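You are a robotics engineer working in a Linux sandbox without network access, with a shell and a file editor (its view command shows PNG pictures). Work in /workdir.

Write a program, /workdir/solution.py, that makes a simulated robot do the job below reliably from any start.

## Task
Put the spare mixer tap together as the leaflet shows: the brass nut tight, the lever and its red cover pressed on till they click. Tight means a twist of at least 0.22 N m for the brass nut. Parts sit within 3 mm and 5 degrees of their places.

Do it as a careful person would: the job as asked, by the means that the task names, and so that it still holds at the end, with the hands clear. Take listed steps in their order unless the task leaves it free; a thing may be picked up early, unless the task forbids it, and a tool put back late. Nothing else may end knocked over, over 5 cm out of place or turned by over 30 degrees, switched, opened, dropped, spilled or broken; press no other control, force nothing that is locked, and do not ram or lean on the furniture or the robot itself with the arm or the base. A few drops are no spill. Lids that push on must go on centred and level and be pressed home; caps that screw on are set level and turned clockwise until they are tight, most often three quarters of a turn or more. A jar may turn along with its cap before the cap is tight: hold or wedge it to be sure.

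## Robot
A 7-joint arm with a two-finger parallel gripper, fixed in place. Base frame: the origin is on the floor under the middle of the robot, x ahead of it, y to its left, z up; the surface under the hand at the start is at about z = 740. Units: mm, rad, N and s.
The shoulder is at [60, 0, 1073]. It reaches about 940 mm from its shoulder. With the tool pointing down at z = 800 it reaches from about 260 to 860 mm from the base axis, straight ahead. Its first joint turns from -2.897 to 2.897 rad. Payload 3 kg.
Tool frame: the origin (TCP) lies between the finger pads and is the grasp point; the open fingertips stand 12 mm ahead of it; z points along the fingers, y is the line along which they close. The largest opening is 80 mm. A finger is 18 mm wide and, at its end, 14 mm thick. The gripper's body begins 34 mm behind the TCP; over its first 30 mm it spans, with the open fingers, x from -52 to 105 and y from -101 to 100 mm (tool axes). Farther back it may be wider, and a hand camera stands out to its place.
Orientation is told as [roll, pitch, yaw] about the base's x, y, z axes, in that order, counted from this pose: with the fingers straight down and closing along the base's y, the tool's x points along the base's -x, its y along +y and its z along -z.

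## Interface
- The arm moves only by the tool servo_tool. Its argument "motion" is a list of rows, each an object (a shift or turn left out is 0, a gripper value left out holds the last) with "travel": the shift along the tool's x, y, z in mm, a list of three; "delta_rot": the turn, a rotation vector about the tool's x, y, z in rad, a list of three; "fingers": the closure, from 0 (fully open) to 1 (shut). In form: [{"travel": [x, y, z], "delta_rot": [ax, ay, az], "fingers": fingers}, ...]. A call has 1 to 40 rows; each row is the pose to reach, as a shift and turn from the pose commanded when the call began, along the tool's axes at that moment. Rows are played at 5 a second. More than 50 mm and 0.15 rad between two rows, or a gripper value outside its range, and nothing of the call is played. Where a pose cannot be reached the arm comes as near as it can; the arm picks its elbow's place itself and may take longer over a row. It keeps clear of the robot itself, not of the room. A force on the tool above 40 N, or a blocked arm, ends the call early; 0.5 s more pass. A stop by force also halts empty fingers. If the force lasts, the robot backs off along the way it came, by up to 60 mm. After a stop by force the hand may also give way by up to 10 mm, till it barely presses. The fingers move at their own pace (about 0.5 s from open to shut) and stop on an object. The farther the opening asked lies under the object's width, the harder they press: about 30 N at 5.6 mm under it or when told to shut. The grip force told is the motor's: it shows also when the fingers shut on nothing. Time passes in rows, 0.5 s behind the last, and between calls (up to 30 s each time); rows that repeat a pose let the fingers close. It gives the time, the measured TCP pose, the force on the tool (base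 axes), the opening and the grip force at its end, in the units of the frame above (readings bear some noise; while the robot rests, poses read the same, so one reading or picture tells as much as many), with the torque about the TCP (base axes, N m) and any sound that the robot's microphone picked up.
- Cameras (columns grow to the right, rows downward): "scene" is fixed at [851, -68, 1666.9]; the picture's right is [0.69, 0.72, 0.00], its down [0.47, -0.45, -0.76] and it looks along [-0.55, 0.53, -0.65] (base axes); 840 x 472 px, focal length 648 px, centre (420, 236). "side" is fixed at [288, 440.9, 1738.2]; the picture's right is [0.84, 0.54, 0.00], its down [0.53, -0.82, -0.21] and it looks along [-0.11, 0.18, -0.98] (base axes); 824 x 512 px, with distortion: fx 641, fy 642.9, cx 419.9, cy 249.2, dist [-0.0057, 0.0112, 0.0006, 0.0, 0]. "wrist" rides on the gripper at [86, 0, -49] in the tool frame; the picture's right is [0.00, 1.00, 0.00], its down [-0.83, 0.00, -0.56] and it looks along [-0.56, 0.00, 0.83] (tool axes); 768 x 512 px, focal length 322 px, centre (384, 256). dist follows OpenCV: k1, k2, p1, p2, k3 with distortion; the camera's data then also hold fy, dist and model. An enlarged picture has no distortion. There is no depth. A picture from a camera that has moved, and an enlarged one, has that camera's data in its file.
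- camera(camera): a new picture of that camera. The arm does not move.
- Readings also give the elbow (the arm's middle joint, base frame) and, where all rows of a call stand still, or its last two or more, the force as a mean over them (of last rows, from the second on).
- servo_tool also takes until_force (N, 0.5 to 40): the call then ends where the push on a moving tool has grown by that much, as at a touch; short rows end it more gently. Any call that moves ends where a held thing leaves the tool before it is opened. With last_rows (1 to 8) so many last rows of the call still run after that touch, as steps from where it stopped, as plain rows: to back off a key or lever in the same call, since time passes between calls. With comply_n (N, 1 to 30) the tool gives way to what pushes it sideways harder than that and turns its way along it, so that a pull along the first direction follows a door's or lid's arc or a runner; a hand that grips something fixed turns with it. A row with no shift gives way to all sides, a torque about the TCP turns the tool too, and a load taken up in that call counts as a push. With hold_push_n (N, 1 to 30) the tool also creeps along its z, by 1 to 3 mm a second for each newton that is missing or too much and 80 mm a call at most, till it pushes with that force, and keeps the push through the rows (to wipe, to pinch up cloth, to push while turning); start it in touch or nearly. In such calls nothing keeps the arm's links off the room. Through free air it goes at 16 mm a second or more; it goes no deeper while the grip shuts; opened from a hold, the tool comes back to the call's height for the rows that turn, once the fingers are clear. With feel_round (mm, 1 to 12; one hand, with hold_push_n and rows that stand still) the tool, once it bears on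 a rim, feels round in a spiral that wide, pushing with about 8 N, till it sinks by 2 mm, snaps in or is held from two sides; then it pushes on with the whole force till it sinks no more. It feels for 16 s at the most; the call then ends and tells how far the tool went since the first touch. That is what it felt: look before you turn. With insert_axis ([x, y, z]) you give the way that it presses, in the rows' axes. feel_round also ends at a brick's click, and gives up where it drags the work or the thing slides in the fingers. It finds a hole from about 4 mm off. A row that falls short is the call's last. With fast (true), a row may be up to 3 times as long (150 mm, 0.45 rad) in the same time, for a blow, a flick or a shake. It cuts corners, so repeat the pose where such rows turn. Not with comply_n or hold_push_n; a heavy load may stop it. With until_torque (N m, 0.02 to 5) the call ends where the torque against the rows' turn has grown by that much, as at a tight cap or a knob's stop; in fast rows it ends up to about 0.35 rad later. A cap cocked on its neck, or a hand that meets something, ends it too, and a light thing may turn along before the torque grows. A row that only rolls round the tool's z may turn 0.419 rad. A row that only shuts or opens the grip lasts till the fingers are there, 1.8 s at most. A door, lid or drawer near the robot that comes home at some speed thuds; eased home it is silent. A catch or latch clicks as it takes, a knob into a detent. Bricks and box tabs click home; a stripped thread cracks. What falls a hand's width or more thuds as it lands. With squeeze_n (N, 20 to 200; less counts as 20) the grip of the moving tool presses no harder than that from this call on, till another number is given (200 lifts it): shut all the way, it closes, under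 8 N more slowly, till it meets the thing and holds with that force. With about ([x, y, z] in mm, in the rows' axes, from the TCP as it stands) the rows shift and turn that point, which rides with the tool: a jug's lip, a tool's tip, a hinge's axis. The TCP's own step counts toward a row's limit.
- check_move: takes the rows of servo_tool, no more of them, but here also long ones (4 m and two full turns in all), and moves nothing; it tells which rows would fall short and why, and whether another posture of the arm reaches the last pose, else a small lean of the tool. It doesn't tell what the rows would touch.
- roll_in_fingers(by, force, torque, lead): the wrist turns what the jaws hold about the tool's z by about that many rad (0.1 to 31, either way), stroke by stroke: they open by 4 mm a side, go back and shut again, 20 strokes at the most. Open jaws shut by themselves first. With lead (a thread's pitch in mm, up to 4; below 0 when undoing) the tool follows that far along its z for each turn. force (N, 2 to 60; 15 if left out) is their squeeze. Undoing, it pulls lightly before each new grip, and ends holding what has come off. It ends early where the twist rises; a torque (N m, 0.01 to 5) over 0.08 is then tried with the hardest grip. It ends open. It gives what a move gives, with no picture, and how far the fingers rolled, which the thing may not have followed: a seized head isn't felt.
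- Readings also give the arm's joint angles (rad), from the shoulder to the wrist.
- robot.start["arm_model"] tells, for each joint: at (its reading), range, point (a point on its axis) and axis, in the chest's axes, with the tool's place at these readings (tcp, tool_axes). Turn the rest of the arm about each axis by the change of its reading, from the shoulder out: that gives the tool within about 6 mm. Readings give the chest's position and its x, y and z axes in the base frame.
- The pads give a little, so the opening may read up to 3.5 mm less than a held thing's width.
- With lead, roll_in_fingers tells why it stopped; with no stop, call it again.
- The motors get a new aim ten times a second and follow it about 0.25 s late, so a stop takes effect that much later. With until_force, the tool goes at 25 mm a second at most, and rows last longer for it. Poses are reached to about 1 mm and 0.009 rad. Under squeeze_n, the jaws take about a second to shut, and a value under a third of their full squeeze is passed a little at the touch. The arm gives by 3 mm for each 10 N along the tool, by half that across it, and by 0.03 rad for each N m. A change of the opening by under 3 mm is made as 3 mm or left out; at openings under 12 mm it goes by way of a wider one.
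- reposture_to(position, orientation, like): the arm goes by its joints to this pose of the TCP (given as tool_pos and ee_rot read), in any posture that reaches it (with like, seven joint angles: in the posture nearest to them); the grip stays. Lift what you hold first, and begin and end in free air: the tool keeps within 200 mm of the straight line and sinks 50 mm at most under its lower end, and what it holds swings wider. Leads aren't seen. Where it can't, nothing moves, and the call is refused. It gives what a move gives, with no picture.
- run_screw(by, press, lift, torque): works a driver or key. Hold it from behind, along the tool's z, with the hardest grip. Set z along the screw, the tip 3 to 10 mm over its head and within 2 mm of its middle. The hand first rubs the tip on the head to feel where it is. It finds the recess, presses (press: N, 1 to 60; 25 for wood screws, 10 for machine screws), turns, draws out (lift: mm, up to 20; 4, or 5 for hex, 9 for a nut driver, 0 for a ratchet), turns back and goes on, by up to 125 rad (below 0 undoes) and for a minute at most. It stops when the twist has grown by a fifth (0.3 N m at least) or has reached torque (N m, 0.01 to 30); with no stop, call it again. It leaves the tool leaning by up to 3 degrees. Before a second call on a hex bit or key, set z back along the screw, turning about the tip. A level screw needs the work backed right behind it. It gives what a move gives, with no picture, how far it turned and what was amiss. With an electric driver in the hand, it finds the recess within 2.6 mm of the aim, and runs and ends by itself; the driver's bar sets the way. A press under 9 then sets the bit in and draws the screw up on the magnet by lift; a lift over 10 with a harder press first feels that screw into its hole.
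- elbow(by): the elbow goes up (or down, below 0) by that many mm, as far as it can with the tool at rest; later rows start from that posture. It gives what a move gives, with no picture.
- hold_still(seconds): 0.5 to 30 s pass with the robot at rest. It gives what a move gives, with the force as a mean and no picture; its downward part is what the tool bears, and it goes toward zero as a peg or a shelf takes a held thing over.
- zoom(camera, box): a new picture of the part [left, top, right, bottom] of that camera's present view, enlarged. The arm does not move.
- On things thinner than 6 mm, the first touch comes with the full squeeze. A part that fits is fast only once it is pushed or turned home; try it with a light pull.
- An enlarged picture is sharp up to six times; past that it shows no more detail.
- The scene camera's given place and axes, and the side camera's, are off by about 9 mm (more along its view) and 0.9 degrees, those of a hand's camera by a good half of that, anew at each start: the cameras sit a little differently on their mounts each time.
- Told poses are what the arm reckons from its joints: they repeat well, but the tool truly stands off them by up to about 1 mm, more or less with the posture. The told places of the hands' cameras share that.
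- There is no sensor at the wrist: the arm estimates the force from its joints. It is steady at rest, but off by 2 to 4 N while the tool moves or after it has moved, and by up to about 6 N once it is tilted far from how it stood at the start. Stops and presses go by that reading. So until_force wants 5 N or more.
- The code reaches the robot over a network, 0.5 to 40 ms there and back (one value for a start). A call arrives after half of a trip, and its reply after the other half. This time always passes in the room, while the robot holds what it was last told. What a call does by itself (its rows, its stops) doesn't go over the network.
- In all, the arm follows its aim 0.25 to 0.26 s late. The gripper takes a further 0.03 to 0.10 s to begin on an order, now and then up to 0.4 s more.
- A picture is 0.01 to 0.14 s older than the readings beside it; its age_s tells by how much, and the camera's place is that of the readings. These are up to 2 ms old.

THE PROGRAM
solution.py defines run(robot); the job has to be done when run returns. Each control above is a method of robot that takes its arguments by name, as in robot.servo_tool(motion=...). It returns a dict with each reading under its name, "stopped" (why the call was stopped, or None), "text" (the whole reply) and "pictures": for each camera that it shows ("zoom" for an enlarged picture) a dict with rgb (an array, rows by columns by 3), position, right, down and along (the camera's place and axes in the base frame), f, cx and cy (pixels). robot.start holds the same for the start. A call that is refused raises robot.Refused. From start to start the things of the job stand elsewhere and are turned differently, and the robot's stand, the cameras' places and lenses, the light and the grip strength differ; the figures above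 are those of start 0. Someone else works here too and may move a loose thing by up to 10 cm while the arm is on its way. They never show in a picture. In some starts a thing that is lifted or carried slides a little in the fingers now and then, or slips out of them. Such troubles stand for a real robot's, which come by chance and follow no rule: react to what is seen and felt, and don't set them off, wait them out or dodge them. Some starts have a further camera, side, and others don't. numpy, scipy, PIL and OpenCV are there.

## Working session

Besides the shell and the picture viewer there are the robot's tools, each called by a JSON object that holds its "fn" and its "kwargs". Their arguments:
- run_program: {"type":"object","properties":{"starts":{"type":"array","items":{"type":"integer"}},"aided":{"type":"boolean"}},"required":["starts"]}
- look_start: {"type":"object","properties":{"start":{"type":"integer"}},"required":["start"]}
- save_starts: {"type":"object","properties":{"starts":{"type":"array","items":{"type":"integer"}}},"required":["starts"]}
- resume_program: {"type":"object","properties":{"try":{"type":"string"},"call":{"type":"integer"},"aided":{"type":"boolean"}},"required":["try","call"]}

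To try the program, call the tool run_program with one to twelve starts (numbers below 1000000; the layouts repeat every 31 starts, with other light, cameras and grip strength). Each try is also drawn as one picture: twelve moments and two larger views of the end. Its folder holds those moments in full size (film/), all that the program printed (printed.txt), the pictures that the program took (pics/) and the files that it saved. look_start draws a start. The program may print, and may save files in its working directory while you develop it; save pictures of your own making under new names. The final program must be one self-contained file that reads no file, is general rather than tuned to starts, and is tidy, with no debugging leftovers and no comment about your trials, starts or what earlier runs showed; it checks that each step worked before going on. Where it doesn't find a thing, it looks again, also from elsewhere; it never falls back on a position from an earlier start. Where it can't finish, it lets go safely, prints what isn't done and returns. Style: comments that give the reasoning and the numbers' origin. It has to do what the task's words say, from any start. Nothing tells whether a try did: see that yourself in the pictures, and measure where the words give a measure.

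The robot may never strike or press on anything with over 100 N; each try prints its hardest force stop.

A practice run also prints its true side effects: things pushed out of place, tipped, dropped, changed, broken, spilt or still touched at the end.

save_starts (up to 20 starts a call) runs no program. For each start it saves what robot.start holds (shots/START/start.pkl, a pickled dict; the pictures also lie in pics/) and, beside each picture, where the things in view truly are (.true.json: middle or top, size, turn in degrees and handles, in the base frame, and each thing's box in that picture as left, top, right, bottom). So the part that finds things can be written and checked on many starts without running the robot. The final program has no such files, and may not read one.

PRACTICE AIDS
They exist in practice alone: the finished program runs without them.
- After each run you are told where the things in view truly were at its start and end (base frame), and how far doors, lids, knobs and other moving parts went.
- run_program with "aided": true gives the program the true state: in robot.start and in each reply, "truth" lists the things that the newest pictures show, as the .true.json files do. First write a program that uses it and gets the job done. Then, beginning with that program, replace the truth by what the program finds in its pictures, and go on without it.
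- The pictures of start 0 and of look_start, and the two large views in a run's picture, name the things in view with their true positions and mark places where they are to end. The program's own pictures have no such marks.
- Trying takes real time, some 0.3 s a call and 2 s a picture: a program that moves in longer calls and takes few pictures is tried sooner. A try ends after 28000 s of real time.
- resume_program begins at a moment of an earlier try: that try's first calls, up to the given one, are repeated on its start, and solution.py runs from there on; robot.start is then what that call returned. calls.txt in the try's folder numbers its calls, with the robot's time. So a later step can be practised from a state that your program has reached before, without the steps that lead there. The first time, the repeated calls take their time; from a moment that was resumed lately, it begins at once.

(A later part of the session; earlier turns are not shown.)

```bash
cd /workdir && cat src/c_vision.py src/d_find0.py
```

```text
# ---------------------------------------------------------------------------------------------- pictures

# The hand camera's place in the tool frame as the task gives it: columns are right, down and along.
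MOUNT = Pose(turn(Y * -0.598) @ np.array([[0, -1, 0], [1, 0, 0], [0, 0, 1]]), (86, 0, -49))


def log_colours(rgb, blur):
    """Brightness, warmth (red over blue) and greenness. Light and colour cast only add constants to these."""
    c = np.log(cv2.GaussianBlur(rgb.astype(np.float32), (0, 0), blur) + 8)
    return np.dstack([c[..., :2].mean(2), c[..., 0] - c[..., 2], c[..., 1] - (c[..., 0] + c[..., 2]) / 2])


def bench_colour(pictures):
    """The colour of the bench's light wood in one camera's pictures."""
    c = np.vstack([log_colours(p['rgb'], 1.0)[::4, ::4].reshape(-1, 3) for p in pictures])
    wood = (c[:, 0] > 4.2) & (abs(c[:, 1] - 0.8) < 0.4) & (abs(c[:, 2] - 0.07) < 0.1)
    return np.median(c[wood] if wood.mean() > 0.03 else c, 0)


def stuff_map(colours, stuff):
    """How much each pixel looks like the material, from 0 to 1. Colours are counted from the bench's.

    Measured (warmth, greenness): grey (-0.5, -0.04), brass (0.8 and more, 0.35), red (0.6, -0.55),
    blue (-1.5, -0.1), teal (-0.9, 0.4). Dark wood has the bench's hue and is 0.7 to 0.9 darker.
    """
    light, warm, green = np.moveaxis(colours, -1, 0)
    if stuff in ('chrome', 'white', 'black'):
        grey = ramp(warm, -0.17, -0.33) * ramp(warm, -1.05, -0.85) * ramp(abs(green + 0.04), 0.22, 0.14)
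        return grey * {'chrome': ramp(light, -1.3, -0.8), 'white': ramp(light, -0.25, 0.15),
                       'black': ramp(light, -0.35, -0.7)}[stuff]
    if stuff == 'brass':
        return ramp(green, 0.09, 0.18) * ramp(warm, 0.05, 0.3)
    if stuff == 'red':
        return ramp(green, -0.18, -0.32) * ramp(warm, -0.2, 0.05)
    if stuff == 'blue':
        return ramp(warm, -0.85, -1.1) * ramp(green, 0.15, 0.03)
    if stuff == 'teal':
        return ramp(green, 0.1, 0.2) * ramp(warm, -0.3, -0.5)
    wood = ramp(warm, -0.35, -0.2) * ramp(warm, 0.7, 0.5) * ramp(abs(green + 0.02), 0.18, 0.1)
    dark = np.maximum(ramp(light, -0.4, -0.65), ramp(green, -0.02, -0.045) * ramp(light, -0.05, -0.25))
    return wood * (dark if stuff == 'dark' else 1 - dark)


class View:
    """A picture and its camera. The hand camera's picture comes with the tool's pose and the camera's `mount`."""

    def __init__(self, picture, bench, mount=None, opening=80.0):
        self.rgb = picture['rgb']
        self.focal = picture['f']
        self.centre = np.array([picture['cx'], picture['cy']]) - 0.5
        self.colours = (log_colours(self.rgb, 0.8) - bench).astype(np.float32)
        self.maps = {}
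        self.fingers, self.opening = [], opening
        if mount is None:
            self.camera = Pose(np.c_[picture['right'], picture['down'], picture['along']], picture['position'])
        else:
            self.tool = picture['tool']
            self.camera = self.tool @ mount
            self.fingers = finger_blocks(opening)

    def project(self, points):
        q = self.camera.inv()(points)
        return self.centre + self.focal * q[..., :2] / np.maximum(q[..., 2:], 1e-3)

    def open_pixels(self):
        """1 where the picture shows the room, 0 where a finger is in the way."""
        if 'open' not in self.maps:
            mask = np.ones(self.rgb.shape[:2], np.float32)
            for block in self.fingers:
                corners = block.frame((block.half + 0.5) * list(itertools.product((-1, 1), repeat=3)))
                outline = cv2.convexHull(self.project(self.tool(corners)).astype(np.int32))
                cv2.fillConvexPoly(mask, outline, 0)
            self.maps['open'] = mask
        return self.maps['open']

    def read(self, image, points):
        """The image's values where the points fall, 0 outside of it."""
        pixels = np.clip(self.project(points), -9, 9999).astype(np.float32).reshape(-1, 2)
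        count = len(pixels)
        pixels = np.resize(pixels, (count // 1024 + 1, 1024, 2))     # remap takes no very long rows
        values = cv2.remap(image, pixels, None, cv2.INTER_LINEAR).reshape((-1,) + image.shape[2:])
        return values[:count].reshape(points.shape[:-1] + image.shape[2:])

    def likeness_map(self, stuff):
        if stuff not in self.maps:
            self.maps[stuff] = stuff_map(self.colours, stuff).astype(np.float32)
        return self.maps[stuff]

    def likeness(self, stuff, points):
        return self.read(self.likeness_map(stuff), points)

    def shows(self, points):
        """Which points fall inside the picture with no finger in front of them."""
        pixels = self.project(points)
        seen = ((pixels > 3) & (pixels < np.array(self.rgb.shape[1::-1]) - 4)).all(-1)
        if self.fingers:
            near, eye = self.tool.inv()(points), self.tool.inv()(self.camera.t)
            path = eye + unit(near - eye)[:, None] * np.arange(60.0, 130.0, 2.0)[:, None]
            before = np.arange(60.0, 130.0, 2.0) < np.linalg.norm(near - eye, axis=1)[:, None] - 1
            seen &= ~(np.any([b.holds(path) for b in self.fingers], 0) & before).any(1)
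        return seen


def shared_likeness(views, stuff, points):
    """The likeness at points in space, as a mean over the views that show them."""
    shown = [v.read(v.open_pixels(), points) for v in views]
    total = sum(v.likeness(stuff, points) * s for v, s in zip(views, shown))
    return total / np.maximum(sum(shown), min(len(views), 1.5))


# ------------------------------------------------------------------------------------------ edge fitting

TRIALS = norm.ppf(qmc.Halton(6, seed=0).random(3000) * 0.998 + 0.001)


class Clues:
    """The edges that one view shows near a model's edges.

    For each model point, `across` is the direction that crosses its edge in the picture, and `strength`
    tells how sharp a step in colour lies at each of the `offsets` (mm) along that direction.
    """

    def __init__(self, view, points, along, reach):
        self.view, self.points = view, points
        self.across = unit(np.cross(points - view.camera.t, along))
        self.offsets = np.linspace(-reach, reach, 81)
        pixel = np.linalg.norm(points.mean(0) - view.camera.t) / view.focal if len(points) else 1.0
        self.pixel = pixel
        if not len(points):
            self.strength = np.zeros((0, 81))
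            return
        line = points[:, None] + self.across[:, None] * self.offsets[:, None]
        # Three parallel scans, so that grain and edges that run another way count for little.
        scans = [view.read(view.colours, line + (along * k * max(pixel, 0.35))[:, None]) for k in (-2, 0, 2)]
        colours = np.mean(scans, 0) * [1.0, 1.5, 2.0]               # shadows change brightness but not hue
        step = self.offsets[1] - self.offsets[0]
        blur = max(0.8 * step, 0.7 * pixel, 0.1)
        slope = np.linalg.norm(gaussian_filter1d(colours, blur / step, axis=1, order=1, mode='nearest'), axis=2)
        jump = slope * 2.5 * np.hypot(blur, pixel) / step
        inside = view.read(np.ones(view.rgb.shape[:2], np.float32), line) > 0.99
        self.strength = jump * (maximum_filter(~inside, (1, 9)) == 0)

    def peaks(self, count=4):
        """Offsets and weights of the sharpest steps at each point."""
        s = self.strength
        before, at, after = s[:, :-2], s[:, 1:-1], s[:, 2:]
        height = np.where((at > before) & (at >= after), at, 0)
        where = self.offsets[1:-1] + (self.offsets[1] - self.offsets[0]) * np.clip(
            0.5 * (after - before) / np.maximum(2 * at - before - after, 1e-6), -0.5, 0.5)
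        best = np.argsort(-height, 1)[:, :count]
        height = np.take_along_axis(height, best, 1)
        return np.take_along_axis(where, best, 1), height ** 2 / (height ** 2 + 0.2 ** 2)

    def by_thing(self, origin):
        """How a twist of the thing about `origin` moves each point across its edge."""
        return np.c_[self.across, np.cross(self.points - origin, self.across)]

    def by_camera(self):
        """The same for a twist of the camera in its own axes."""
        R = self.view.camera.R
        return -self.by_thing(self.view.camera.t) @ np.kron(np.eye(2), R)

    def matched(self, within):
        where, weight = self.peaks()
        return (weight * (abs(where) < max(within, 1.2 * self.pixel))).max(1, initial=0)


def gather(view, shape, pose, reach, others=()):
    """Clues for a shape at a pose. `others` are (shape, pose) of things that may stand before it."""
    points, along = shape.edges(pose.inv()(view.camera.t), Z @ pose.R, np.clip(shape.size.max() / 40, 0.8, 2.5))
    points, along = pose(points), along @ pose.R.T
    seen = view.shows(points)
    for other, place in others:
        seen &= ~other.hides(place.inv()(points), place.inv()(view.camera.t))
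    return Clues(view, points[seen], along[seen], reach)


def best_twist(effect, clues, spread, offset, reach):
    """The change of the unknowns that lays the most model points on edges.

    `effect` tells how each unknown moves each point, `spread` is each unknown's expected size and `offset`
    how far it has moved already. Many trial changes are scored; the best are polished by least squares.
    """
    where, weight = (np.vstack(v) for v in zip(*[c.peaks() for c in clues]))
    if len(where) < 12:
        return np.zeros(len(spread))
    effect, offset = effect * spread, offset / spread
    grid = np.linspace(-reach, reach, 61)
    table = (weight[..., None] * np.exp(-0.5 * ((where[..., None] - grid) / (reach / 7)) ** 2)).max(1)
    table[:, [0, -1]] = 0
    # Trials spread as the unknowns do, but no wider than the scans reach.
    shaping = np.linalg.inv(np.linalg.cholesky(np.eye(len(spread)) + effect.T @ effect / len(effect) / (0.3 * reach) ** 2))
    trials = np.zeros((len(TRIALS), len(spread)))
    trials[1:, :6] = TRIALS[1:] * np.linspace(0.3, 1.2, len(TRIALS) - 1)[:, None]
    trials = trials @ shaping
    some = np.arange(0, len(effect), max(1, len(effect) // 300))
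    cells = np.clip(np.rint((trials @ effect[some].T / reach + 1) * 30).astype(int), 0, 60)
    trials = trials[np.r_[0, np.argsort(-table[some, cells].sum(1))[:10]]]
    pixel = max(c.pixel for c in clues)
    stiffness = 1 / len(effect) ** 0.5       # points along one edge share their errors
    for width in np.maximum(reach * np.array([0.25, 0.2, 0.15, 0.12, 0.1, 0.08, 0.06]), max(0.7 * pixel, 0.12)):
        miss = where - (trials @ effect.T)[..., None]
        pull = weight * np.exp(-0.5 * (miss / width) ** 2)
        score = pull.max(2).sum(1) * stiffness - 0.1 * ((trials + offset) ** 2).sum(1)
        pull = pull / (pull.sum(2, keepdims=True) + 0.3) * stiffness / width ** 2
        normal = np.einsum('tn,ni,nj->tij', pull.sum(2), effect, effect, optimize=True) + np.eye(len(spread))
        trials = trials + np.linalg.solve(normal, ((pull * miss).sum(2) @ effect - trials - offset)[..., None])[..., 0]
    return trials[np.argmax(score)] * spread


def fit(views, shape, pose, spread, axes=np.eye(3), reach=8.0, others=()):
    """Lays a shape's edges on the views' edges. Gives the pose and the share of the edges that was found.

    `spread` is how far the given pose may be off: three shifts and three turns along `axes`. With several
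    views each may be off sideways by 0.002 rad, as the arm's own error differs from posture to posture.
    """
    to_world = np.kron(np.eye(2), axes)
    loose = 2 * len(views) if len(views) > 1 else 0
    spread = np.r_[np.maximum(spread, [0.01] * 3 + [1e-4] * 3), [0.002] * loose]
    offset = np.zeros(len(spread))
    cameras = [v.camera for v in views]
    floor = max(1.0, 4 * max(np.linalg.norm(pose.t - v.camera.t) / v.focal for v in views))
    for reach in np.maximum(reach * np.array([1, 0.7, 0.4, 0.2, 0.1]), floor):
        clues = [gather(v, shape, pose, reach, others) for v in views]
        effect = [np.c_[c.by_thing(pose.t) @ to_world, np.zeros((len(c.points), loose))] for c in clues]
        for k in range(loose // 2):
            effect[k][:, 6 + 2 * k:8 + 2 * k] = clues[k].by_camera()[:, 3:5]
        change = best_twist(np.vstack(effect), clues, spread, offset, reach)
        offset += change
        pose = pose.twisted(to_world @ change[:6])
        for k in range(loose // 2):
            views[k].camera = cameras[k] @ Pose(turn(np.r_[offset[6 + 2 * k:8 + 2 * k], 0]))
    found = np.concatenate([gather(v, shape, pose, floor, others).matched(0.45) for v in views])
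    for view, camera in zip(views, cameras):
        view.camera = camera
    return pose, float(found.sum() / max(len(found), 30))


def colour_match(views, shape, pose, others=()):
    """The share of the shape's surface that has the right colour in the views; None if too little shows."""
    likes = []
    for view in views:
        eye = pose.inv()(view.camera.t)
        to_eye = unit(eye - shape.points)
        facing = (shape.normals * to_eye).sum(1)
        mirrored_up = (2 * facing[:, None] * shape.normals - to_eye) @ (Z @ pose.R)
        # Chrome looks grey only where it mirrors the room, not the bench.
        index = np.flatnonzero((facing > 0.25) & ((shape.stuff != 'chrome') | (mirrored_up > 0.15)))
        index = index[::max(1, len(index) // 250)]
        points = pose(shape.points[index])
        seen = view.shows(points) & ~shape.hides(shape.points[index], eye)
        for other, place in others:
            seen &= ~other.hides(place.inv()(points), place.inv()(view.camera.t))
        if seen.sum() >= max(6, 0.25 * len(index)):
            likes.append(np.concatenate([view.likeness(s, points[seen & (shape.stuff[index] == s)])
                                         for s in set(shape.stuff[index][seen])]).mean())
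    return float(np.mean(likes)) if likes else None


def plain_match(edges, colours, least=0.55):
    """Whether a fit from close by is a true one.

    A part that is there matches 0.65 to 0.9 of its edges, or about 0.5 where it is dark or mirrors its
    surroundings; then its colour has to agree. The rims of other parts match up to 0.56.
    """
    return edges > 0.63 or (edges > 0.4 and (colours or 0) > least)


def calibrate(views, finger_view, body):
    """Finds the camera's true place on the gripper together with the tap body's pose.

    The fingers pin the camera down where parts will be held; the body, seen from all sides, fixes its tilt.
    The task puts the camera's error at some 5 mm (more along its view) and 0.009 rad.
    """
    points, along = finger_edges(finger_view.opening).edges(None, None, 0.4)
    points, along = finger_view.tool(points), along @ finger_view.tool.R.T
    spread = np.array([6, 6, 9, 0.008, 0.008, 0.008, 10, 10, 1.5, 0.1])

    def refine(offset, reaches, with_body):
        for reach in reaches:
            mount, pose = MOUNT @ Pose(turn(offset[3:6]), offset[:3]), body.twisted(np.r_[offset[6:9], 0, 0, offset[9]])
            for view in views + [finger_view]:
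                view.camera = view.tool @ mount
            clues = [Clues(finger_view, points, along, reach)] + [gather(v, BODY, pose, reach) for v in with_body]
            effect = [np.c_[c.by_camera(), c.by_thing(pose.t)[:, [0, 1, 2, 5]] * (k > 0)] for k, c in enumerate(clues)]
            offset = offset + best_twist(np.vstack(effect), clues, spread, offset, reach)
        found = [c.matched(0.5).mean() for c in clues]
        return min(found[0], np.mean(found)), offset, mount, pose

    starts = [np.r_[shift, np.zeros(7)] for shift in itertools.product((-11, -4, 4, 11), (-11, -4, 4, 11), (-11, 0, 11))]
    offset = max((refine(s, (8, 5, 3, 1.5, 1.2), []) for s in starts), key=lambda r: r[0])[1]
    refine(offset, [1.2], [])
    body = fit(views, BODY, body, [8, 8, 1, 0, 0, 0.1], reach=14)[0]
    quality, _, mount, body = refine(offset, (2, 1.5, 1.2, 1.2, 1.2), views)
    return mount, body, quality

def post_candidates(views, centre, radius):
    """Places where a tall brass tube stands on a dark plate, the likeliest first."""
    ticks = np.arange(-radius, radius + 1, 6.0)
    floor = np.stack(np.meshgrid(centre[0] + ticks, centre[1] + ticks, [TABLE], indexing='ij'), -1)[:, :, 0]

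    def mean(stuff, offsets):
        return np.mean([shared_likeness(views, stuff, floor + o) for o in offsets], 0)

    tube = mean('brass', [h * Z + o for h in (20, 45, 70, 95, 110) for o in ring(3) * 10])
    score = tube * (0.5 + mean('dark', ring(12) * 38 + PLATE_TOP * Z)) - mean('brass', ring(12) * 60 + 60 * Z)
    score[np.linalg.norm(floor[..., :2], axis=-1) > 900] = 0          # beyond the arm: the leaflet's drawings
    peaks = (score == maximum_filter(score, 15)) & (score > 0.35)
    return list(floor[peaks][np.argsort(-score[peaks])])


def plate_yaw(views, post):
    """How the plate is turned, by its dark corners and its two metal tabs. Its y points away from the robot."""
    yaws = bearing(post) + np.linspace(-np.pi, 0, 61)
    corners = list(itertools.product((-43, 43), (-43, 43), [PLATE_TOP]))
    tabs = list(itertools.product((-66, -58, 58, 66), (-7, 7), [2]))
    score = sum(shared_likeness(views, stuff, np.stack([standing(post, y)(points) for y in yaws])).mean(1)
                for stuff, points in (('dark', corners), ('chrome', tabs)))
    return yaws[np.argmax(gaussian_filter1d(score, 1.5))]
```

```bash
cd /workdir && cat src/e_arm.py src/f_find.py
```

```text
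# --------------------------------------------------------------------------------------------------- arm

SHOULDER = np.array([60.0, 0.0, 1073.0])
MAST = np.array([-164.0, 170.0, 0.0])       # the camera mast on the robot's own stand, measured with the hand camera
LEFTMOST = 2.06                             # the bearing at which the forearm comes up against the mast


def bearing(place):
    return heading(place - SHOULDER)


def swing_of(pose):
    """The hand's turn against the arm's plane. Joint 7 allows -2.08 to 3.65 rad of it."""
    upright = turn_onto(pose.axis, -Z) @ pose.R
    return wrap(heading(-upright[:, 0]) - bearing(pose.t) - 0.785) + 0.785


def hand_pose(place, swing=0.0, lean=(0, 0, 0)):
    return Pose(turn(lean) @ fingers_down(bearing(place) + swing), place)


def wrist_of(pose):
    """The wrist joint's place, the way that the arm points, the tool's lean that way and the forearm's dip.

    By the arm model the wrist lies 207 behind the TCP and 88 off the tool's axis. The two links are 326.6 and
    392.8 long, and the forearm's end dips 0.21 rad more than the line from elbow to wrist.
    """
    flange = pose.t - 207 * pose.axis
    out = level(bearing(flange))
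    lean = np.arctan2(pose.axis @ out, -pose.axis[2])
    wrist = flange - 88 * (np.cos(lean) * out + np.sin(lean) * Z)
    span = np.linalg.norm(wrist - SHOULDER)
    bend = np.arccos(min(1.0, (span ** 2 + 392.8 ** 2 - 326.6 ** 2) / (2 * span * 392.8)))
    return wrist, out, lean, bend - np.arcsin((wrist - SHOULDER)[2] / span) + 0.21


def reachable(pose):
    """Whether the arm takes this pose with its elbow up.

    It is straight at a span of 719. Joint 6 lets the tool point 0.58 rad above the forearm.
    """
    wrist, out, lean, dip = wrist_of(pose)
    span = np.linalg.norm(wrist - SHOULDER)
    if not 270 < span < 716 or abs(pose.axis @ np.cross(Z, out)) > span / 1100 or heading(out) > LEFTMOST:
        return False
    return dip + lean - np.pi / 2 < 0.45 and -1.8 < swing_of(pose) < 3.35


def poses_between(start, goal, stride, spin):
    """Rows from one pose to another that speed up and slow down gently and keep joint 7 within its range.

    Long ways bend round the robot.
    """
    leans = [turn_of(turn_onto(-Z, p.axis)) for p in (start, goal)]
    yaw, arc = bearing(start.t) + swing_of(start), wrap(bearing(goal.t) - bearing(start.t))
    yaw_change = arc + swing_of(goal) - swing_of(start)
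    arc *= np.linalg.norm(goal.t - start.t) > 150
    first, last = start.t - SHOULDER, turn(Z * -arc) @ (goal.t - SHOULDER)
    length = np.hypot(np.linalg.norm(last - first), arc * max(np.linalg.norm(p[:2]) for p in (first, last)))
    rows = max(length / stride, (abs(yaw_change) + np.linalg.norm(leans[1] - leans[0])) / spin)
    speeds = np.ones(int(np.ceil(rows + 1e-6)))
    if rows > 2:
        speeds = np.r_[0.4, speeds[1:], 0.6, 0.25]
    return [Pose(turn(leans[0] + s * (leans[1] - leans[0])) @ fingers_down(yaw + s * yaw_change),
                 SHOULDER + turn(Z * s * arc) @ (first + s * (last - first))) for s in np.cumsum(speeds) / speeds.sum()]


class Arm:
    """The robot's calls, in terms of poses in the base frame."""

    def __init__(self, robot):
        self.robot = robot
        self.mount = MOUNT
        self.bench = None
        self.clicked = False
        self.note(robot.start)

    def note(self, reply):
        self.reply = reply
        self.tool = Pose(Rotation.from_euler('xyz', reply['ee_rot']).as_matrix() @ fingers_down(0), reply['tool_pos'])
        self.opening = reply['gripper_width']
        self.force = np.array(reply['wrist_force'])
        self.stopped = reply['stopped']
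        self.clicked |= any(word in str(reply.get('heard')) for word in ('click', 'snap'))

    def play(self, poses, opening=None, **options):
        """Moves through the poses. True if nothing stopped the move."""
        grip = {} if opening is None else {'fingers': float(np.clip(1 - opening / 80, 0, 1))}
        while poses:
            steps = [self.tool.inv() @ p for p in poses[:40]]
            count = next((k for k, s in enumerate(steps) if np.linalg.norm(turn_of(s.R)) > 2.9), len(steps))
            rows = [dict(travel=s.t.tolist(), delta_rot=turn_of(s.R).tolist(), **grip) for s in steps[:count]]
            self.note(self.robot.servo_tool(motion=rows, **options))
            if self.stopped or np.linalg.norm(poses[count - 1].t - self.tool.t) > 12:
                return False
            poses = poses[count:]
        return True

    def go(self, *goals, stride=42.0, spin=0.125, **options):
        poses = [self.tool]
        for goal in goals:
            poses += poses_between(poses[-1], goal, stride, spin)
        done = self.play(poses[1:] + poses[-1:], **options)
        print('      miss', self.tool.t - goal.t, turn_of(self.tool.R @ goal.R.T) * 1000)  #DBG
        return done

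    def shift(self, by, **options):
        return self.go(self.tool.shifted(np.array(by, float)), **options)

    def settle(self, goal, within=0.4, **options):
        """A move ends up to a millimetre off; a few small moves take that out."""
        for _ in range(4):
            if np.linalg.norm(goal.t - self.tool.t) < within and angle_between(goal.axis, self.tool.axis) < 0.008:
                return
            if not self.go(goal, stride=10, **options):
                return

    def raise_elbow(self, always=False):
        """The elbow drifts sideways from move to move, till the arm would meet itself. This sets it upright."""
        flange = self.tool.t - 207 * self.tool.axis
        if always or abs((self.reply['elbow'] - SHOULDER) @ level(bearing(flange) + np.pi / 2)) > 50:
            self.note(self.robot.elbow(by=400))

    def leave_mast(self):
        """A forearm that is behind the mast can't swing past it. The hand goes round it on the shoulder's side.

        The hand is 107 wide from its axis and the mast 22; a height of 1210 clears the shoulder.
        """
        elbow = np.array(self.reply['elbow'])
        if bearing(self.tool.t) > 1.5 and np.cross(level(heading(self.tool.t - elbow)), MAST - elbow)[2] < 70:
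            self.go(hand_pose(MAST - X * 165 + Z * 1180))
            self.play([Pose(self.tool.R, MAST + level(angle) * 165 + Z * 1210) for angle in np.arange(3.2, 6.3, 0.2)])
            self.go(hand_pose(SHOULDER * X + level(1.2) * 450 + Z * 1120))

    def unwind(self):
        """Turns joint 7 back to the middle of its range."""
        by = self.reply['joint angles'][6] + 0.785
        angles = np.linspace(0, by, int(abs(by) / 0.13) + 2)[1:]
        self.play([Pose(turn(Z * angle) @ self.tool.R, self.tool.t) for angle in np.r_[angles, by]])

    def wind(self, steps):
        """Turns the hand clockwise in steps of 0.055 rad. Gives the torque against it after each, in N m."""
        start, torques = self.tool, []
        for step in range(1, steps + 1):
            self.play([Pose(turn(Z * -0.055 * step) @ start.R, start.t)])
            torques.append(self.reply['wrist_torque'][2])
        return torques

    def grip(self, opening, rows=3, **options):
        self.play([self.tool] * rows, opening, **options)

    def picture(self, box):
        """The box (left, top, right, bottom) of the hand camera's view, enlarged."""
        reply = self.robot.zoom(camera='wrist', box=[int(round(b)) for b in box])
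        return dict(reply['pictures']['zoom'], tool=self.tool)

    def look(self, box):
        return View(self.picture(box), self.bench, self.mount, self.opening)

    def look_at(self, points, margin):
        """An enlarged view that holds the points with a margin in mm round them."""
        lens = self.robot.start['pictures']['wrist']
        size = np.array(lens['rgb'].shape[1::-1])
        q = (self.tool @ self.mount).inv()(points).reshape(-1, 3)
        depth = np.maximum(q[:, 2:], 30)
        low = np.clip(size / 2 + lens['f'] * ((q[:, :2] - margin) / depth).min(0), 0, size)
        high = np.clip(size / 2 + lens['f'] * ((q[:, :2] + margin) / depth).max(0), 0, size)
        half = size / 2 * np.clip(((high - low) / size).max(), 1 / 6, 1)       # sharp up to six times
        middle = np.clip((low + high) / 2, half, size - half)
        return self.look(np.r_[middle - half, middle + half])


# ----------------------------------------------------------------------------------------- finding things

VERBOSE = False  #DBG
def some(items, count):
    return items[np.linspace(0, len(items) - 1, count).astype(int)]


def disc(width):
    return cv2.getStructuringElement(cv2.MORPH_ELLIPSE, (int(width) | 1,) * 2)


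def apart(shape, one, other):
    """How far two poses of a shape lie apart, in mm. A turn about its own axis counts only if it shows."""
    points = np.array([shape.middle, (0, 0, 0)])
    return float(np.linalg.norm(one(points) - other(points), axis=1).max())


def marks(shape, rest, count=48):
    """Points where the shape at rest shows its colour (weight over 0), and points just beside it."""
    points, rise = rest(shape.points), shape.normals @ rest.R[2]
    on_top = (rise > 0.7) & ~shape.hides(shape.points, rest.inv()(Z * 5000))
    own = np.flatnonzero(np.where(shape.stuff == 'chrome', on_top, rise > -0.5))    # chrome sides mirror the bench
    beside = (points[own][:, None] + ring(8) * 11).reshape(-1, 3)
    clear = some(np.flatnonzero(cKDTree(points[:, :2]).query(beside[:, :2])[0] > 6), count)
    stuffs = shape.stuff[np.r_[some(own, count), own[clear // 8]]]
    # In a slanted view a tall thing's sides cover some of the points beside it, so these count for less.
    against = 1.0 if 'chrome' in stuffs else min(1.0, 25 / np.ptp(points[:, 2]))
    return np.vstack([points[some(own, count)], beside[clear]]), stuffs, np.repeat([1, -against], count) / count


class Chart:
    """The views laid over a grid round the tap, layer by layer. A thing's colour gathers where it truly is."""
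    STEP = 3.0
    CORNER, CELLS = np.array([-720.0, -450.0, 0.0]), (480, 290, 42)     # in the tap's axes

    def __init__(self, views, tap):
        self.views, self.frame = views, tap.at_height(TABLE) @ Pose(t=self.CORNER)
        self.floor = self.frame(np.moveaxis(np.indices(self.CELLS[:2] + (1,)), 0, -1)[:, :, 0] * self.STEP)
        self.unexplained = [v.open_pixels().copy() for v in views]
        self.stacks = {}

    def to_pixel(self, view, layer):
        """The homography from one layer of the grid to a view."""
        grid = view.camera.inv() @ self.frame
        lens = np.array([[view.focal, 0, view.centre[0]], [0, view.focal, view.centre[1]], [0, 0, 1]])
        return lens @ np.c_[grid.R[:, 1], grid.R[:, 0], grid.t / self.STEP + grid.R[:, 2] * layer]

    def laid(self, images, layer):
        """The sum of one image for each view, as they fall on a layer."""
        return sum(cv2.warpPerspective(image, self.to_pixel(view, layer), self.CELLS[1::-1],
                                       flags=cv2.INTER_LINEAR | cv2.WARP_INVERSE_MAP)
                   for view, image in zip(self.views, images))

    def layers(self, stuff):
        """Layer by layer, each cell's likeness to a material as a mean over the views that show the cell."""
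        images = [np.dstack([v.likeness_map(stuff) * u, u]) for v, u in zip(self.views, self.unexplained)]
        for layer in range(self.CELLS[2]):
            sums = self.laid(images, layer)
            yield sums[..., 0] / np.maximum(sums[..., 1], 1.4)      # one view alone counts less

    def on_floor(self, stuff):
        return next(self.layers(stuff))

    def stack(self, stuff):
        """All layers, in whole per cent to save memory."""
        if stuff not in self.stacks:
            self.stacks[stuff] = np.dstack([np.rint(100 * layer).astype(np.uint8) for layer in self.layers(stuff)])
        return self.stacks[stuff]

    def explain(self, shape, pose):
        """Takes a known thing's pixels out, so that they aren't taken for another thing."""
        stuffs = {'chrome' if s == 'white' else s for s in shape.stuff} - {'dark'}
        for view, unexplained in zip(self.views, self.unexplained):
            outline = np.zeros_like(unexplained)
            radius = int(4 * view.focal / np.linalg.norm(pose.t - view.camera.t)) + 1
            for pixel in np.clip(view.project(pose(shape.points)), -99, 9999).astype(int):
                cv2.circle(outline, pixel.tolist(), radius, 1, -1)
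            unexplained[(outline > 0) & (sum(view.likeness_map(s) for s in stuffs) > 0.2)] = 0
        self.stacks = {}

    def blank(self, cells):
        """Takes out the pixels that fall on these cells of the floor."""
        for view, unexplained in zip(self.views, self.unexplained):
            mask = cv2.warpPerspective(cells.astype(np.uint8), self.to_pixel(view, 0), unexplained.shape[::-1])
            unexplained[mask > 0] = 0

    def candidates(self, shape, rests, yaws, count):
        """The poses at which the shape's colours fit best. `rests` holds (pose at rest, mask of allowed cells)."""
        strides = np.array([self.CELLS[1] * self.CELLS[2], self.CELLS[2], 1])
        found = []
        for rest, allowed in rests:
            points, stuffs, weights = marks(shape, rest)
            lead = np.argmin(np.linalg.norm(points - np.median(points[weights > 0], 0), axis=1) + 99 * (weights < 0))
            layer = round(points[lead, 2] / self.STEP)
            seeds = np.argwhere((self.stack(stuffs[lead])[:, :, layer] > 30) & allowed)
            for yaw in yaws if len(seeds) else []:
                steps = np.rint((points - points[lead]) @ turn(Z * yaw).T / self.STEP).astype(int) @ strides
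                cells = seeds @ strides[:2] + layer
                score = sum(self.stack(stuff).take(cells + step, mode='clip') * (weight / 100)
                            for stuff, step, weight in zip(stuffs, steps, weights))
                for _ in range(count):
                    best = np.argmax(score)
                    spot = standing(np.r_[seeds[best] * self.STEP, 0], yaw) @ Pose(t=-points[lead] * [1, 1, 0])
                    found.append((score[best], self.frame @ spot @ rest))
                    score[np.linalg.norm(seeds - seeds[best], axis=1) * self.STEP < 15] = -1
        kept = []
        for score, pose in sorted(found, key=lambda f: -f[0]):
            if len(kept) < count and score > 0.2 and all(apart(shape, pose, k) > 14 for _, k in kept):
                kept.append((score, pose))
        return kept

    def best(self, shape, rests, yaws, spread, others=(), least=0.45):
        """The candidate whose edges and colours both fit best, as (quality, pose); None if none fits.

        Things that are there match 0.53 to 0.9 of their edges, chance matches up to 0.43.
        """
        found = []
        for score, pose in self.candidates(shape, rests, yaws, 8):
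            if found and max(f[0] for f in found) > 0.7 + score / 2:
                break
            views = [v for v in self.views if v.shows(pose(some(shape.points, 60))).mean() > 0.5]
            views = sorted(views, key=lambda v: np.linalg.norm(v.camera.t - pose.t))[:4]
            if views:
                pose, edges = fit(views, shape, pose, spread, turn(Z * pose.yaw), 3 + 1.2 * spread[0], others)
                if VERBOSE: print('   cand', round(score, 2), pose.t, round(pose.tilt, 2), round(edges, 2), colour_match(views, shape, pose, others), len(views))  #DBG
                if edges > least and (colour_match(views, shape, pose, others) or 0) > 0.5:
                    found.append((edges + score / 2, pose))
        return max(found, key=lambda f: f[0], default=None)


class Part:
    """One part of the kit. `pose` is None while its place isn't known."""

    def __init__(self, name):
        self.name, self.shape, self.recipe = name, SHAPES[name], RECIPES[name]
        self.pose, self.fitted = None, False
        self.failed = []        # tool poses from which the fingers didn't get it
        self.round = name not in ('spout', 'lever')
        self.lost = False       # once it has gone missing, it may lie any way up
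        self.hub = self.shape.points[self.shape.points[:, 0] > -30]     # all of it but a pipe or a handle
        foot = self.shape.points[self.shape.points[:, 2] < 0.5]
        self.topples = np.arctan2(foot[:, 1].max(), self.shape.middle[2])       # the tilt past which it falls over

    def top(self, pose):
        """Its direction that points up when it stands. The spout tips from its hub on to its nozzle."""
        return pose.R @ turn(Y * 0.26 * (self.name == 'spout')) @ Z

    def tipped(self, pose):
        return angle_between(self.top(pose), Z)

    def flipped(self, pose):
        """The pose in which its hub fills the same place the other way up."""
        return pose @ Pose(turn(X * np.pi), Z * self.hub[:, 2].max())

    def settled(self, pose):
        """Where it ends up when it is let go in a pose that is nearly upright."""
        R = turn_onto(self.top(pose), Z) @ pose.R
        return Pose(R, (*pose.t[:2], TABLE - (self.shape.points @ R[2]).min()))

    def rests(self, upset):
        """The ways it may rest, as (axes, height of what it rests on): as set out or, if `upset`, after a fall."""
        if self.name == 'spout' and not upset:
            # It tips more or less where one end is on the board. On its side, the nozzle lies 0.1 rad lower.
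            ways = [(turn(Y * -pitch), 0) for pitch in (0.19, 0.26)]
            ways += [(turn(Y * -pitch), BOARD_TOP) for pitch in (0, 0.26, 0.35)]
            return ways + [(turn(Y * -0.1) @ turn(X * roll), 0) for roll in (np.pi / 2, -np.pi / 2)]
        if self.name == 'spout':
            return [(turn(Y * -pitch) @ turn(X * roll), height) for roll in (1.57, -1.57, 0.5, -0.5, 3.14)
                    for pitch, height in ((-0.1, 0), (0.15, BOARD_TOP), (0.3, RAIL_TOP))]
        if self.shape.size[2] < 6:
            tilts = [turn(0.3 * way) for way in ring(8)] if upset else [np.eye(3)]
            return [(R, height) for R in tilts for height in ((0,) if upset else (0, BOARD_TOP, RAIL_TOP))]
        rolls = (np.pi, np.pi / 2, -np.pi / 2)[:2 if self.round else 3] if upset else (0,)
        return [(turn(X * roll), height) for roll in rolls for height in (0, BOARD_TOP)]


class Bench:
    """What stands where."""
    # Things that are hard to mistake come first; each one found is no longer mistaken for a later one.
    SEARCH_ORDER = ('slip ring', 'base seal', 'dome cover', 'cartridge', 'spout', 'lever', 'plinth ring')

    def __init__(self, tap):
        self.tap = tap
        self.parts = [Part(name) for name in LEAFLET]
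        self.fixed, self.leaflets, self.clutter = [(BODY, tap)], np.zeros((0, 3)), np.zeros((0, 3))

    def missing(self):
        return [p.name for p in self.parts if p.pose is None]

    def on_tap(self, part):
        return part.pose is not None and np.linalg.norm((part.pose.t - self.tap.t)[:2]) < 25

    def things(self, without=()):
        return self.fixed + [(p.shape, p.pose) for p in self.parts if p.pose is not None and p not in without]

    def survey(self, views):
        """Finds the loose parts afresh, but for those that were examined from close by. Gives the parts sought."""
        chart = Chart(views, self.tap)
        loose = [p for p in self.parts if p.pose is None or not (p.lost or self.on_tap(p))]
        for part in loose:
            part.pose = None
        self.fixed = [(BODY, self.tap)]
        wood = chart.on_floor('bench') + chart.on_floor('dark')
        on_bench = (cv2.blur(wood, (41, 41)) > 0.4) & (np.linalg.norm(chart.floor[..., :2], axis=-1) < 960)
        free = on_bench & ~self.find_leaflets(chart)
        # No part covers a disc of 75, so a grey patch that does is furniture beyond the bench's edge.
        grey, unseen = chart.on_floor('chrome') > 0.4, chart.laid(chart.unexplained, 0) < 0.5
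        slabs = cv2.morphologyEx((grey | unseen).astype(np.uint8), cv2.MORPH_OPEN, disc(75 / chart.STEP)) * grey
        chart.blank(cv2.dilate(slabs, disc(7)))
        for shape, pose in self.things():
            chart.explain(shape, pose)
        for shape, yaws, spread in ((BOARD, np.arange(-0.8, 0.8, 0.05), [5, 5, 0, 0, 0, 0.05]),
                                    (POT, [0], [8, 8, 0, 0, 0, 0])):
            found = chart.best(shape, [(Pose(), free)], yaws, spread, least=0.3)    # nothing else has their looks
            if found:
                self.fixed.append((shape, found[1]))
        self.fixed += [(KNOB, pose) for score, pose in chart.candidates(KNOB, [(Pose(), free)], [0], 3) if score > 0.62]
        support = Relief(np.vstack([pose(shape.points) for shape, pose in self.fixed])).under(chart.floor, 16) - TABLE
        order = sorted(loose, key=lambda p: ((self.SEARCH_ORDER + (p.name,)).index(p.name), p.lost))
        for upset, part in itertools.product((False, True), order):
            if part.pose is None:
                self.find_part(chart, part, upset, free, support)
        # Whatever else isn't bare bench, or wasn't seen, counts as 30 high: the tallest of the other kit's flat parts.
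        strange = cv2.morphologyEx((chart.on_floor('bench') < 0.25).astype(np.uint8), cv2.MORPH_OPEN, np.ones((4, 4)))
        cells = chart.floor[strange > 0]
        known = cKDTree(np.vstack([pose(shape.points)[:, :2] for shape, pose in self.things()]))
        self.clutter = cells[np.isinf(known.query(cells[:, :2], distance_upper_bound=35)[0])] + Z * 30
        return loose

    def find_leaflets(self, chart):
        """Notes the leaflets as obstacles; gives the cells that they cover. They are 265 high and lean 0.44 rad."""
        grey = chart.on_floor('chrome') > 0.4
        seen = chart.laid(chart.unexplained, 0) > 0.5
        # Behind a leaflet's foot there is no bare bench, and the foot is longer than the lever.
        shown, bare = (np.cumsum(c[:, ::-1], 1)[:, ::-1] for c in (seen, chart.on_floor('bench') > 0.5))
        paper = (grey & (bare < 0.2 * shown)) | ~seen
        paper = cv2.morphologyEx(paper.astype(np.uint8), cv2.MORPH_OPEN, np.ones((47, 3)))
        paper = cv2.morphologyEx(cv2.dilate(paper, np.ones((1, 7))) * grey, cv2.MORPH_OPEN, np.ones((13, 3)))
        paper = np.maximum.accumulate((paper > 0) & (self.tap.inv()(chart.floor)[..., 1] > 0), 1)
        chart.blank(cv2.dilate(paper.astype(np.uint8), disc(5)))
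        # Seen from aside, a leaflet's top covers bench beyond its ends. There the border of the paper runs steeply.
        first = np.where(paper.any(1), paper.argmax(1), -1)
        even = maximum_filter(first, 7) + maximum_filter(-first, 7) <= 2
        columns = np.flatnonzero(maximum_filter(even & (first >= 0), 7))
        feet = chart.floor[columns, first[columns]]
        feet = feet[self.tap.inv()(feet)[:, 1] < 310]
        upward = Z + np.tan(0.44) * self.tap.R[:, 1]
        self.leaflets = (feet[:, None] + np.outer(np.arange(0, 270, 4.0), upward)).reshape(-1, 3)
        return paper

    def find_part(self, chart, part, upset, free, support):
        rests = []
        for R, height in part.rests(upset):
            rest = Pose(R, Z * (height - (part.hub @ R[2]).min()))
            rests.append((rest, free & (support > height - 3) if part.name != 'spout' else free))
        turnable = not part.round or (upset and part.shape.size[2] > 6)
        yaws = np.arange(72) * np.pi / 36 if turnable else [0]
        if part.name == 'spout' or upset:
            spread = [5, 5, 4, 0.15, 0.12, 0.08]
        else:
            spread = [3, 3, 1.5, 0.01, 0.01, 0.06 * turnable]
        found = chart.best(part.shape, rests, yaws, spread, self.things()[:1])
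        if not found and upset:         # it may lean on something; a closer look will tell
            found = next(iter(chart.candidates(part.shape, rests, yaws, 1)), None)
            part.lost = True
        print('FOUND', part.name, upset, found and (round(found[0], 2), found[1].t, round(found[1].tilt, 2)))  #DBG
        if found:
            part.pose = found[1]
            chart.explain(part.shape, part.pose)
            self.rest(part)

    def tell_way_up(self, part, rough, views):
        """From afar the ways that a part may lie look alike. This tries them all on enlarged views."""
        middle, others = rough(part.shape.middle), self.things([part])
        floor = Relief(np.vstack([pose(shape.points) for shape, pose in self.fixed])).under(middle, 6)
        floor = floor if floor < TABLE + RAIL_TOP + 1 else TABLE

        def weigh(guess):
            pose, edges = fit(views, part.shape, guess, [4, 4, 2.5, 0.13, 0.13, 0.15], np.eye(3), 10, others)
            sunk = TABLE - pose(part.shape.points)[:, 2].min()      # the wrong way up, it fits a step too low
            plain = plain_match(edges, colour_match(views, part.shape, pose, others))
            if VERBOSE: print('   way', round(guess.tilt, 2), pose.t, round(pose.tilt, 2), round(edges, 2), colour_match(views, part.shape, pose, others), round(sunk, 1))  #DBG
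            return plain, edges - 0.04 * max(0.0, sunk - 0.5), pose

        def resting(axes):
            return Pose(axes, (*(middle - axes @ part.shape.middle)[:2], floor - (part.hub @ axes[2]).min()))

        found = [weigh(rough)]
        for R in [R for upset in (False, True) for R, height in part.rests(upset) if height == 0]:
            rolls = part.round and abs(R[2, 2]) < 0.5
            found += [weigh(resting(turn(Z * yaw) @ R)) for yaw in (TURNS if rolls else [rough.yaw])]
        if part.round and max(f[1] for f in found) < 0.63:      # it may lean on something
            found += [weigh(resting(turn(tilt * way))) for tilt in (0.7, np.pi - 0.7) for way in ring(8)]
        if part.shape.size[2] > 6:
            twin = part.flipped(max(found, key=lambda f: f[1])[2])
            found += [weigh(Pose(turn(Z * yaw) @ twin.R, twin.t)) for yaw in ((0,) if part.round else (-0.2, 0, 0.2))]
        print('WAYS', part.name, [(int(k), round(float(e), 2), round(p.tilt, 2), p(part.shape.middle).round().tolist()) for k, e, p in sorted(found, key=lambda f: -f[1] - f[0])[:4]])  #DBG
        plain, _, pose = max(found, key=lambda f: f[:2])
        part.pose = pose if plain else None
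        if plain:
            self.rest(part)

    def rest(self, part):
        """Sets an upright part exactly on what is under it: pictures tell the height worse than the bench does."""
        if part.pose.tilt < 0.06 and not self.on_tap(part):
            foot = part.pose(part.shape.points[part.shape.points[:, 2] < 0.5])
            under = Relief(np.vstack([pose(shape.points) for shape, pose in self.fixed])).under(foot, 4)
            drop = part.pose.t[2] - np.percentile(under, 85)
            if abs(drop) < 9:
                part.pose = standing(part.pose.t - Z * drop, part.pose.yaw)

    def relief(self, without=(), more=()):
        """All that stands on the bench, without some parts and with some more (shape, pose)."""
        clutter = self.clutter
        for part in without:
            if part.pose is not None:
                distance = cKDTree(part.pose(part.shape.points)).query(clutter, distance_upper_bound=45)[0]
                clutter = clutter[distance > 45]
        points = [pose(shape.points) for shape, pose in self.things(without) + list(more)]
        return Relief(np.vstack(points + [self.leaflets, clutter]))


class Relief:
    """The height of all that stands on the bench. What clears it can also be lifted straight up."""
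    CELL, HALF = 2.0, 620

    def __init__(self, points):
        heights = np.full((2 * self.HALF, 2 * self.HALF), TABLE, np.float32)
        np.maximum.at(heights, self.cells(points), points[:, 2])
        self.maps = {0: cv2.morphologyEx(heights, cv2.MORPH_CLOSE, np.ones((3, 3)))}       # fills in between points

    def cells(self, points):
        cells = np.clip(np.rint(points[..., :2] / self.CELL).astype(int) + self.HALF, 0, 2 * self.HALF - 1)
        return cells[..., 0], cells[..., 1]

    def under(self, points, margin):
        """The greatest height within a margin round each point."""
        if margin not in self.maps:
            self.maps[margin] = cv2.dilate(self.maps[0], disc(2 * margin / self.CELL))
        return self.maps[margin][self.cells(points)]

    def gap(self, points, margin):
        return (points[..., 2] - self.under(points, margin)).min(-1)

    def room(self, points):
        """How far each point lies from the nearest thing, seen from above."""
        if 'room' not in self.maps:
            bare = (self.maps[0] < TABLE + 3).astype(np.uint8)
            self.maps['room'] = cv2.distanceTransform(bare, cv2.DIST_L2, 5) * self.CELL
        return self.maps['room'][self.cells(points)]
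```

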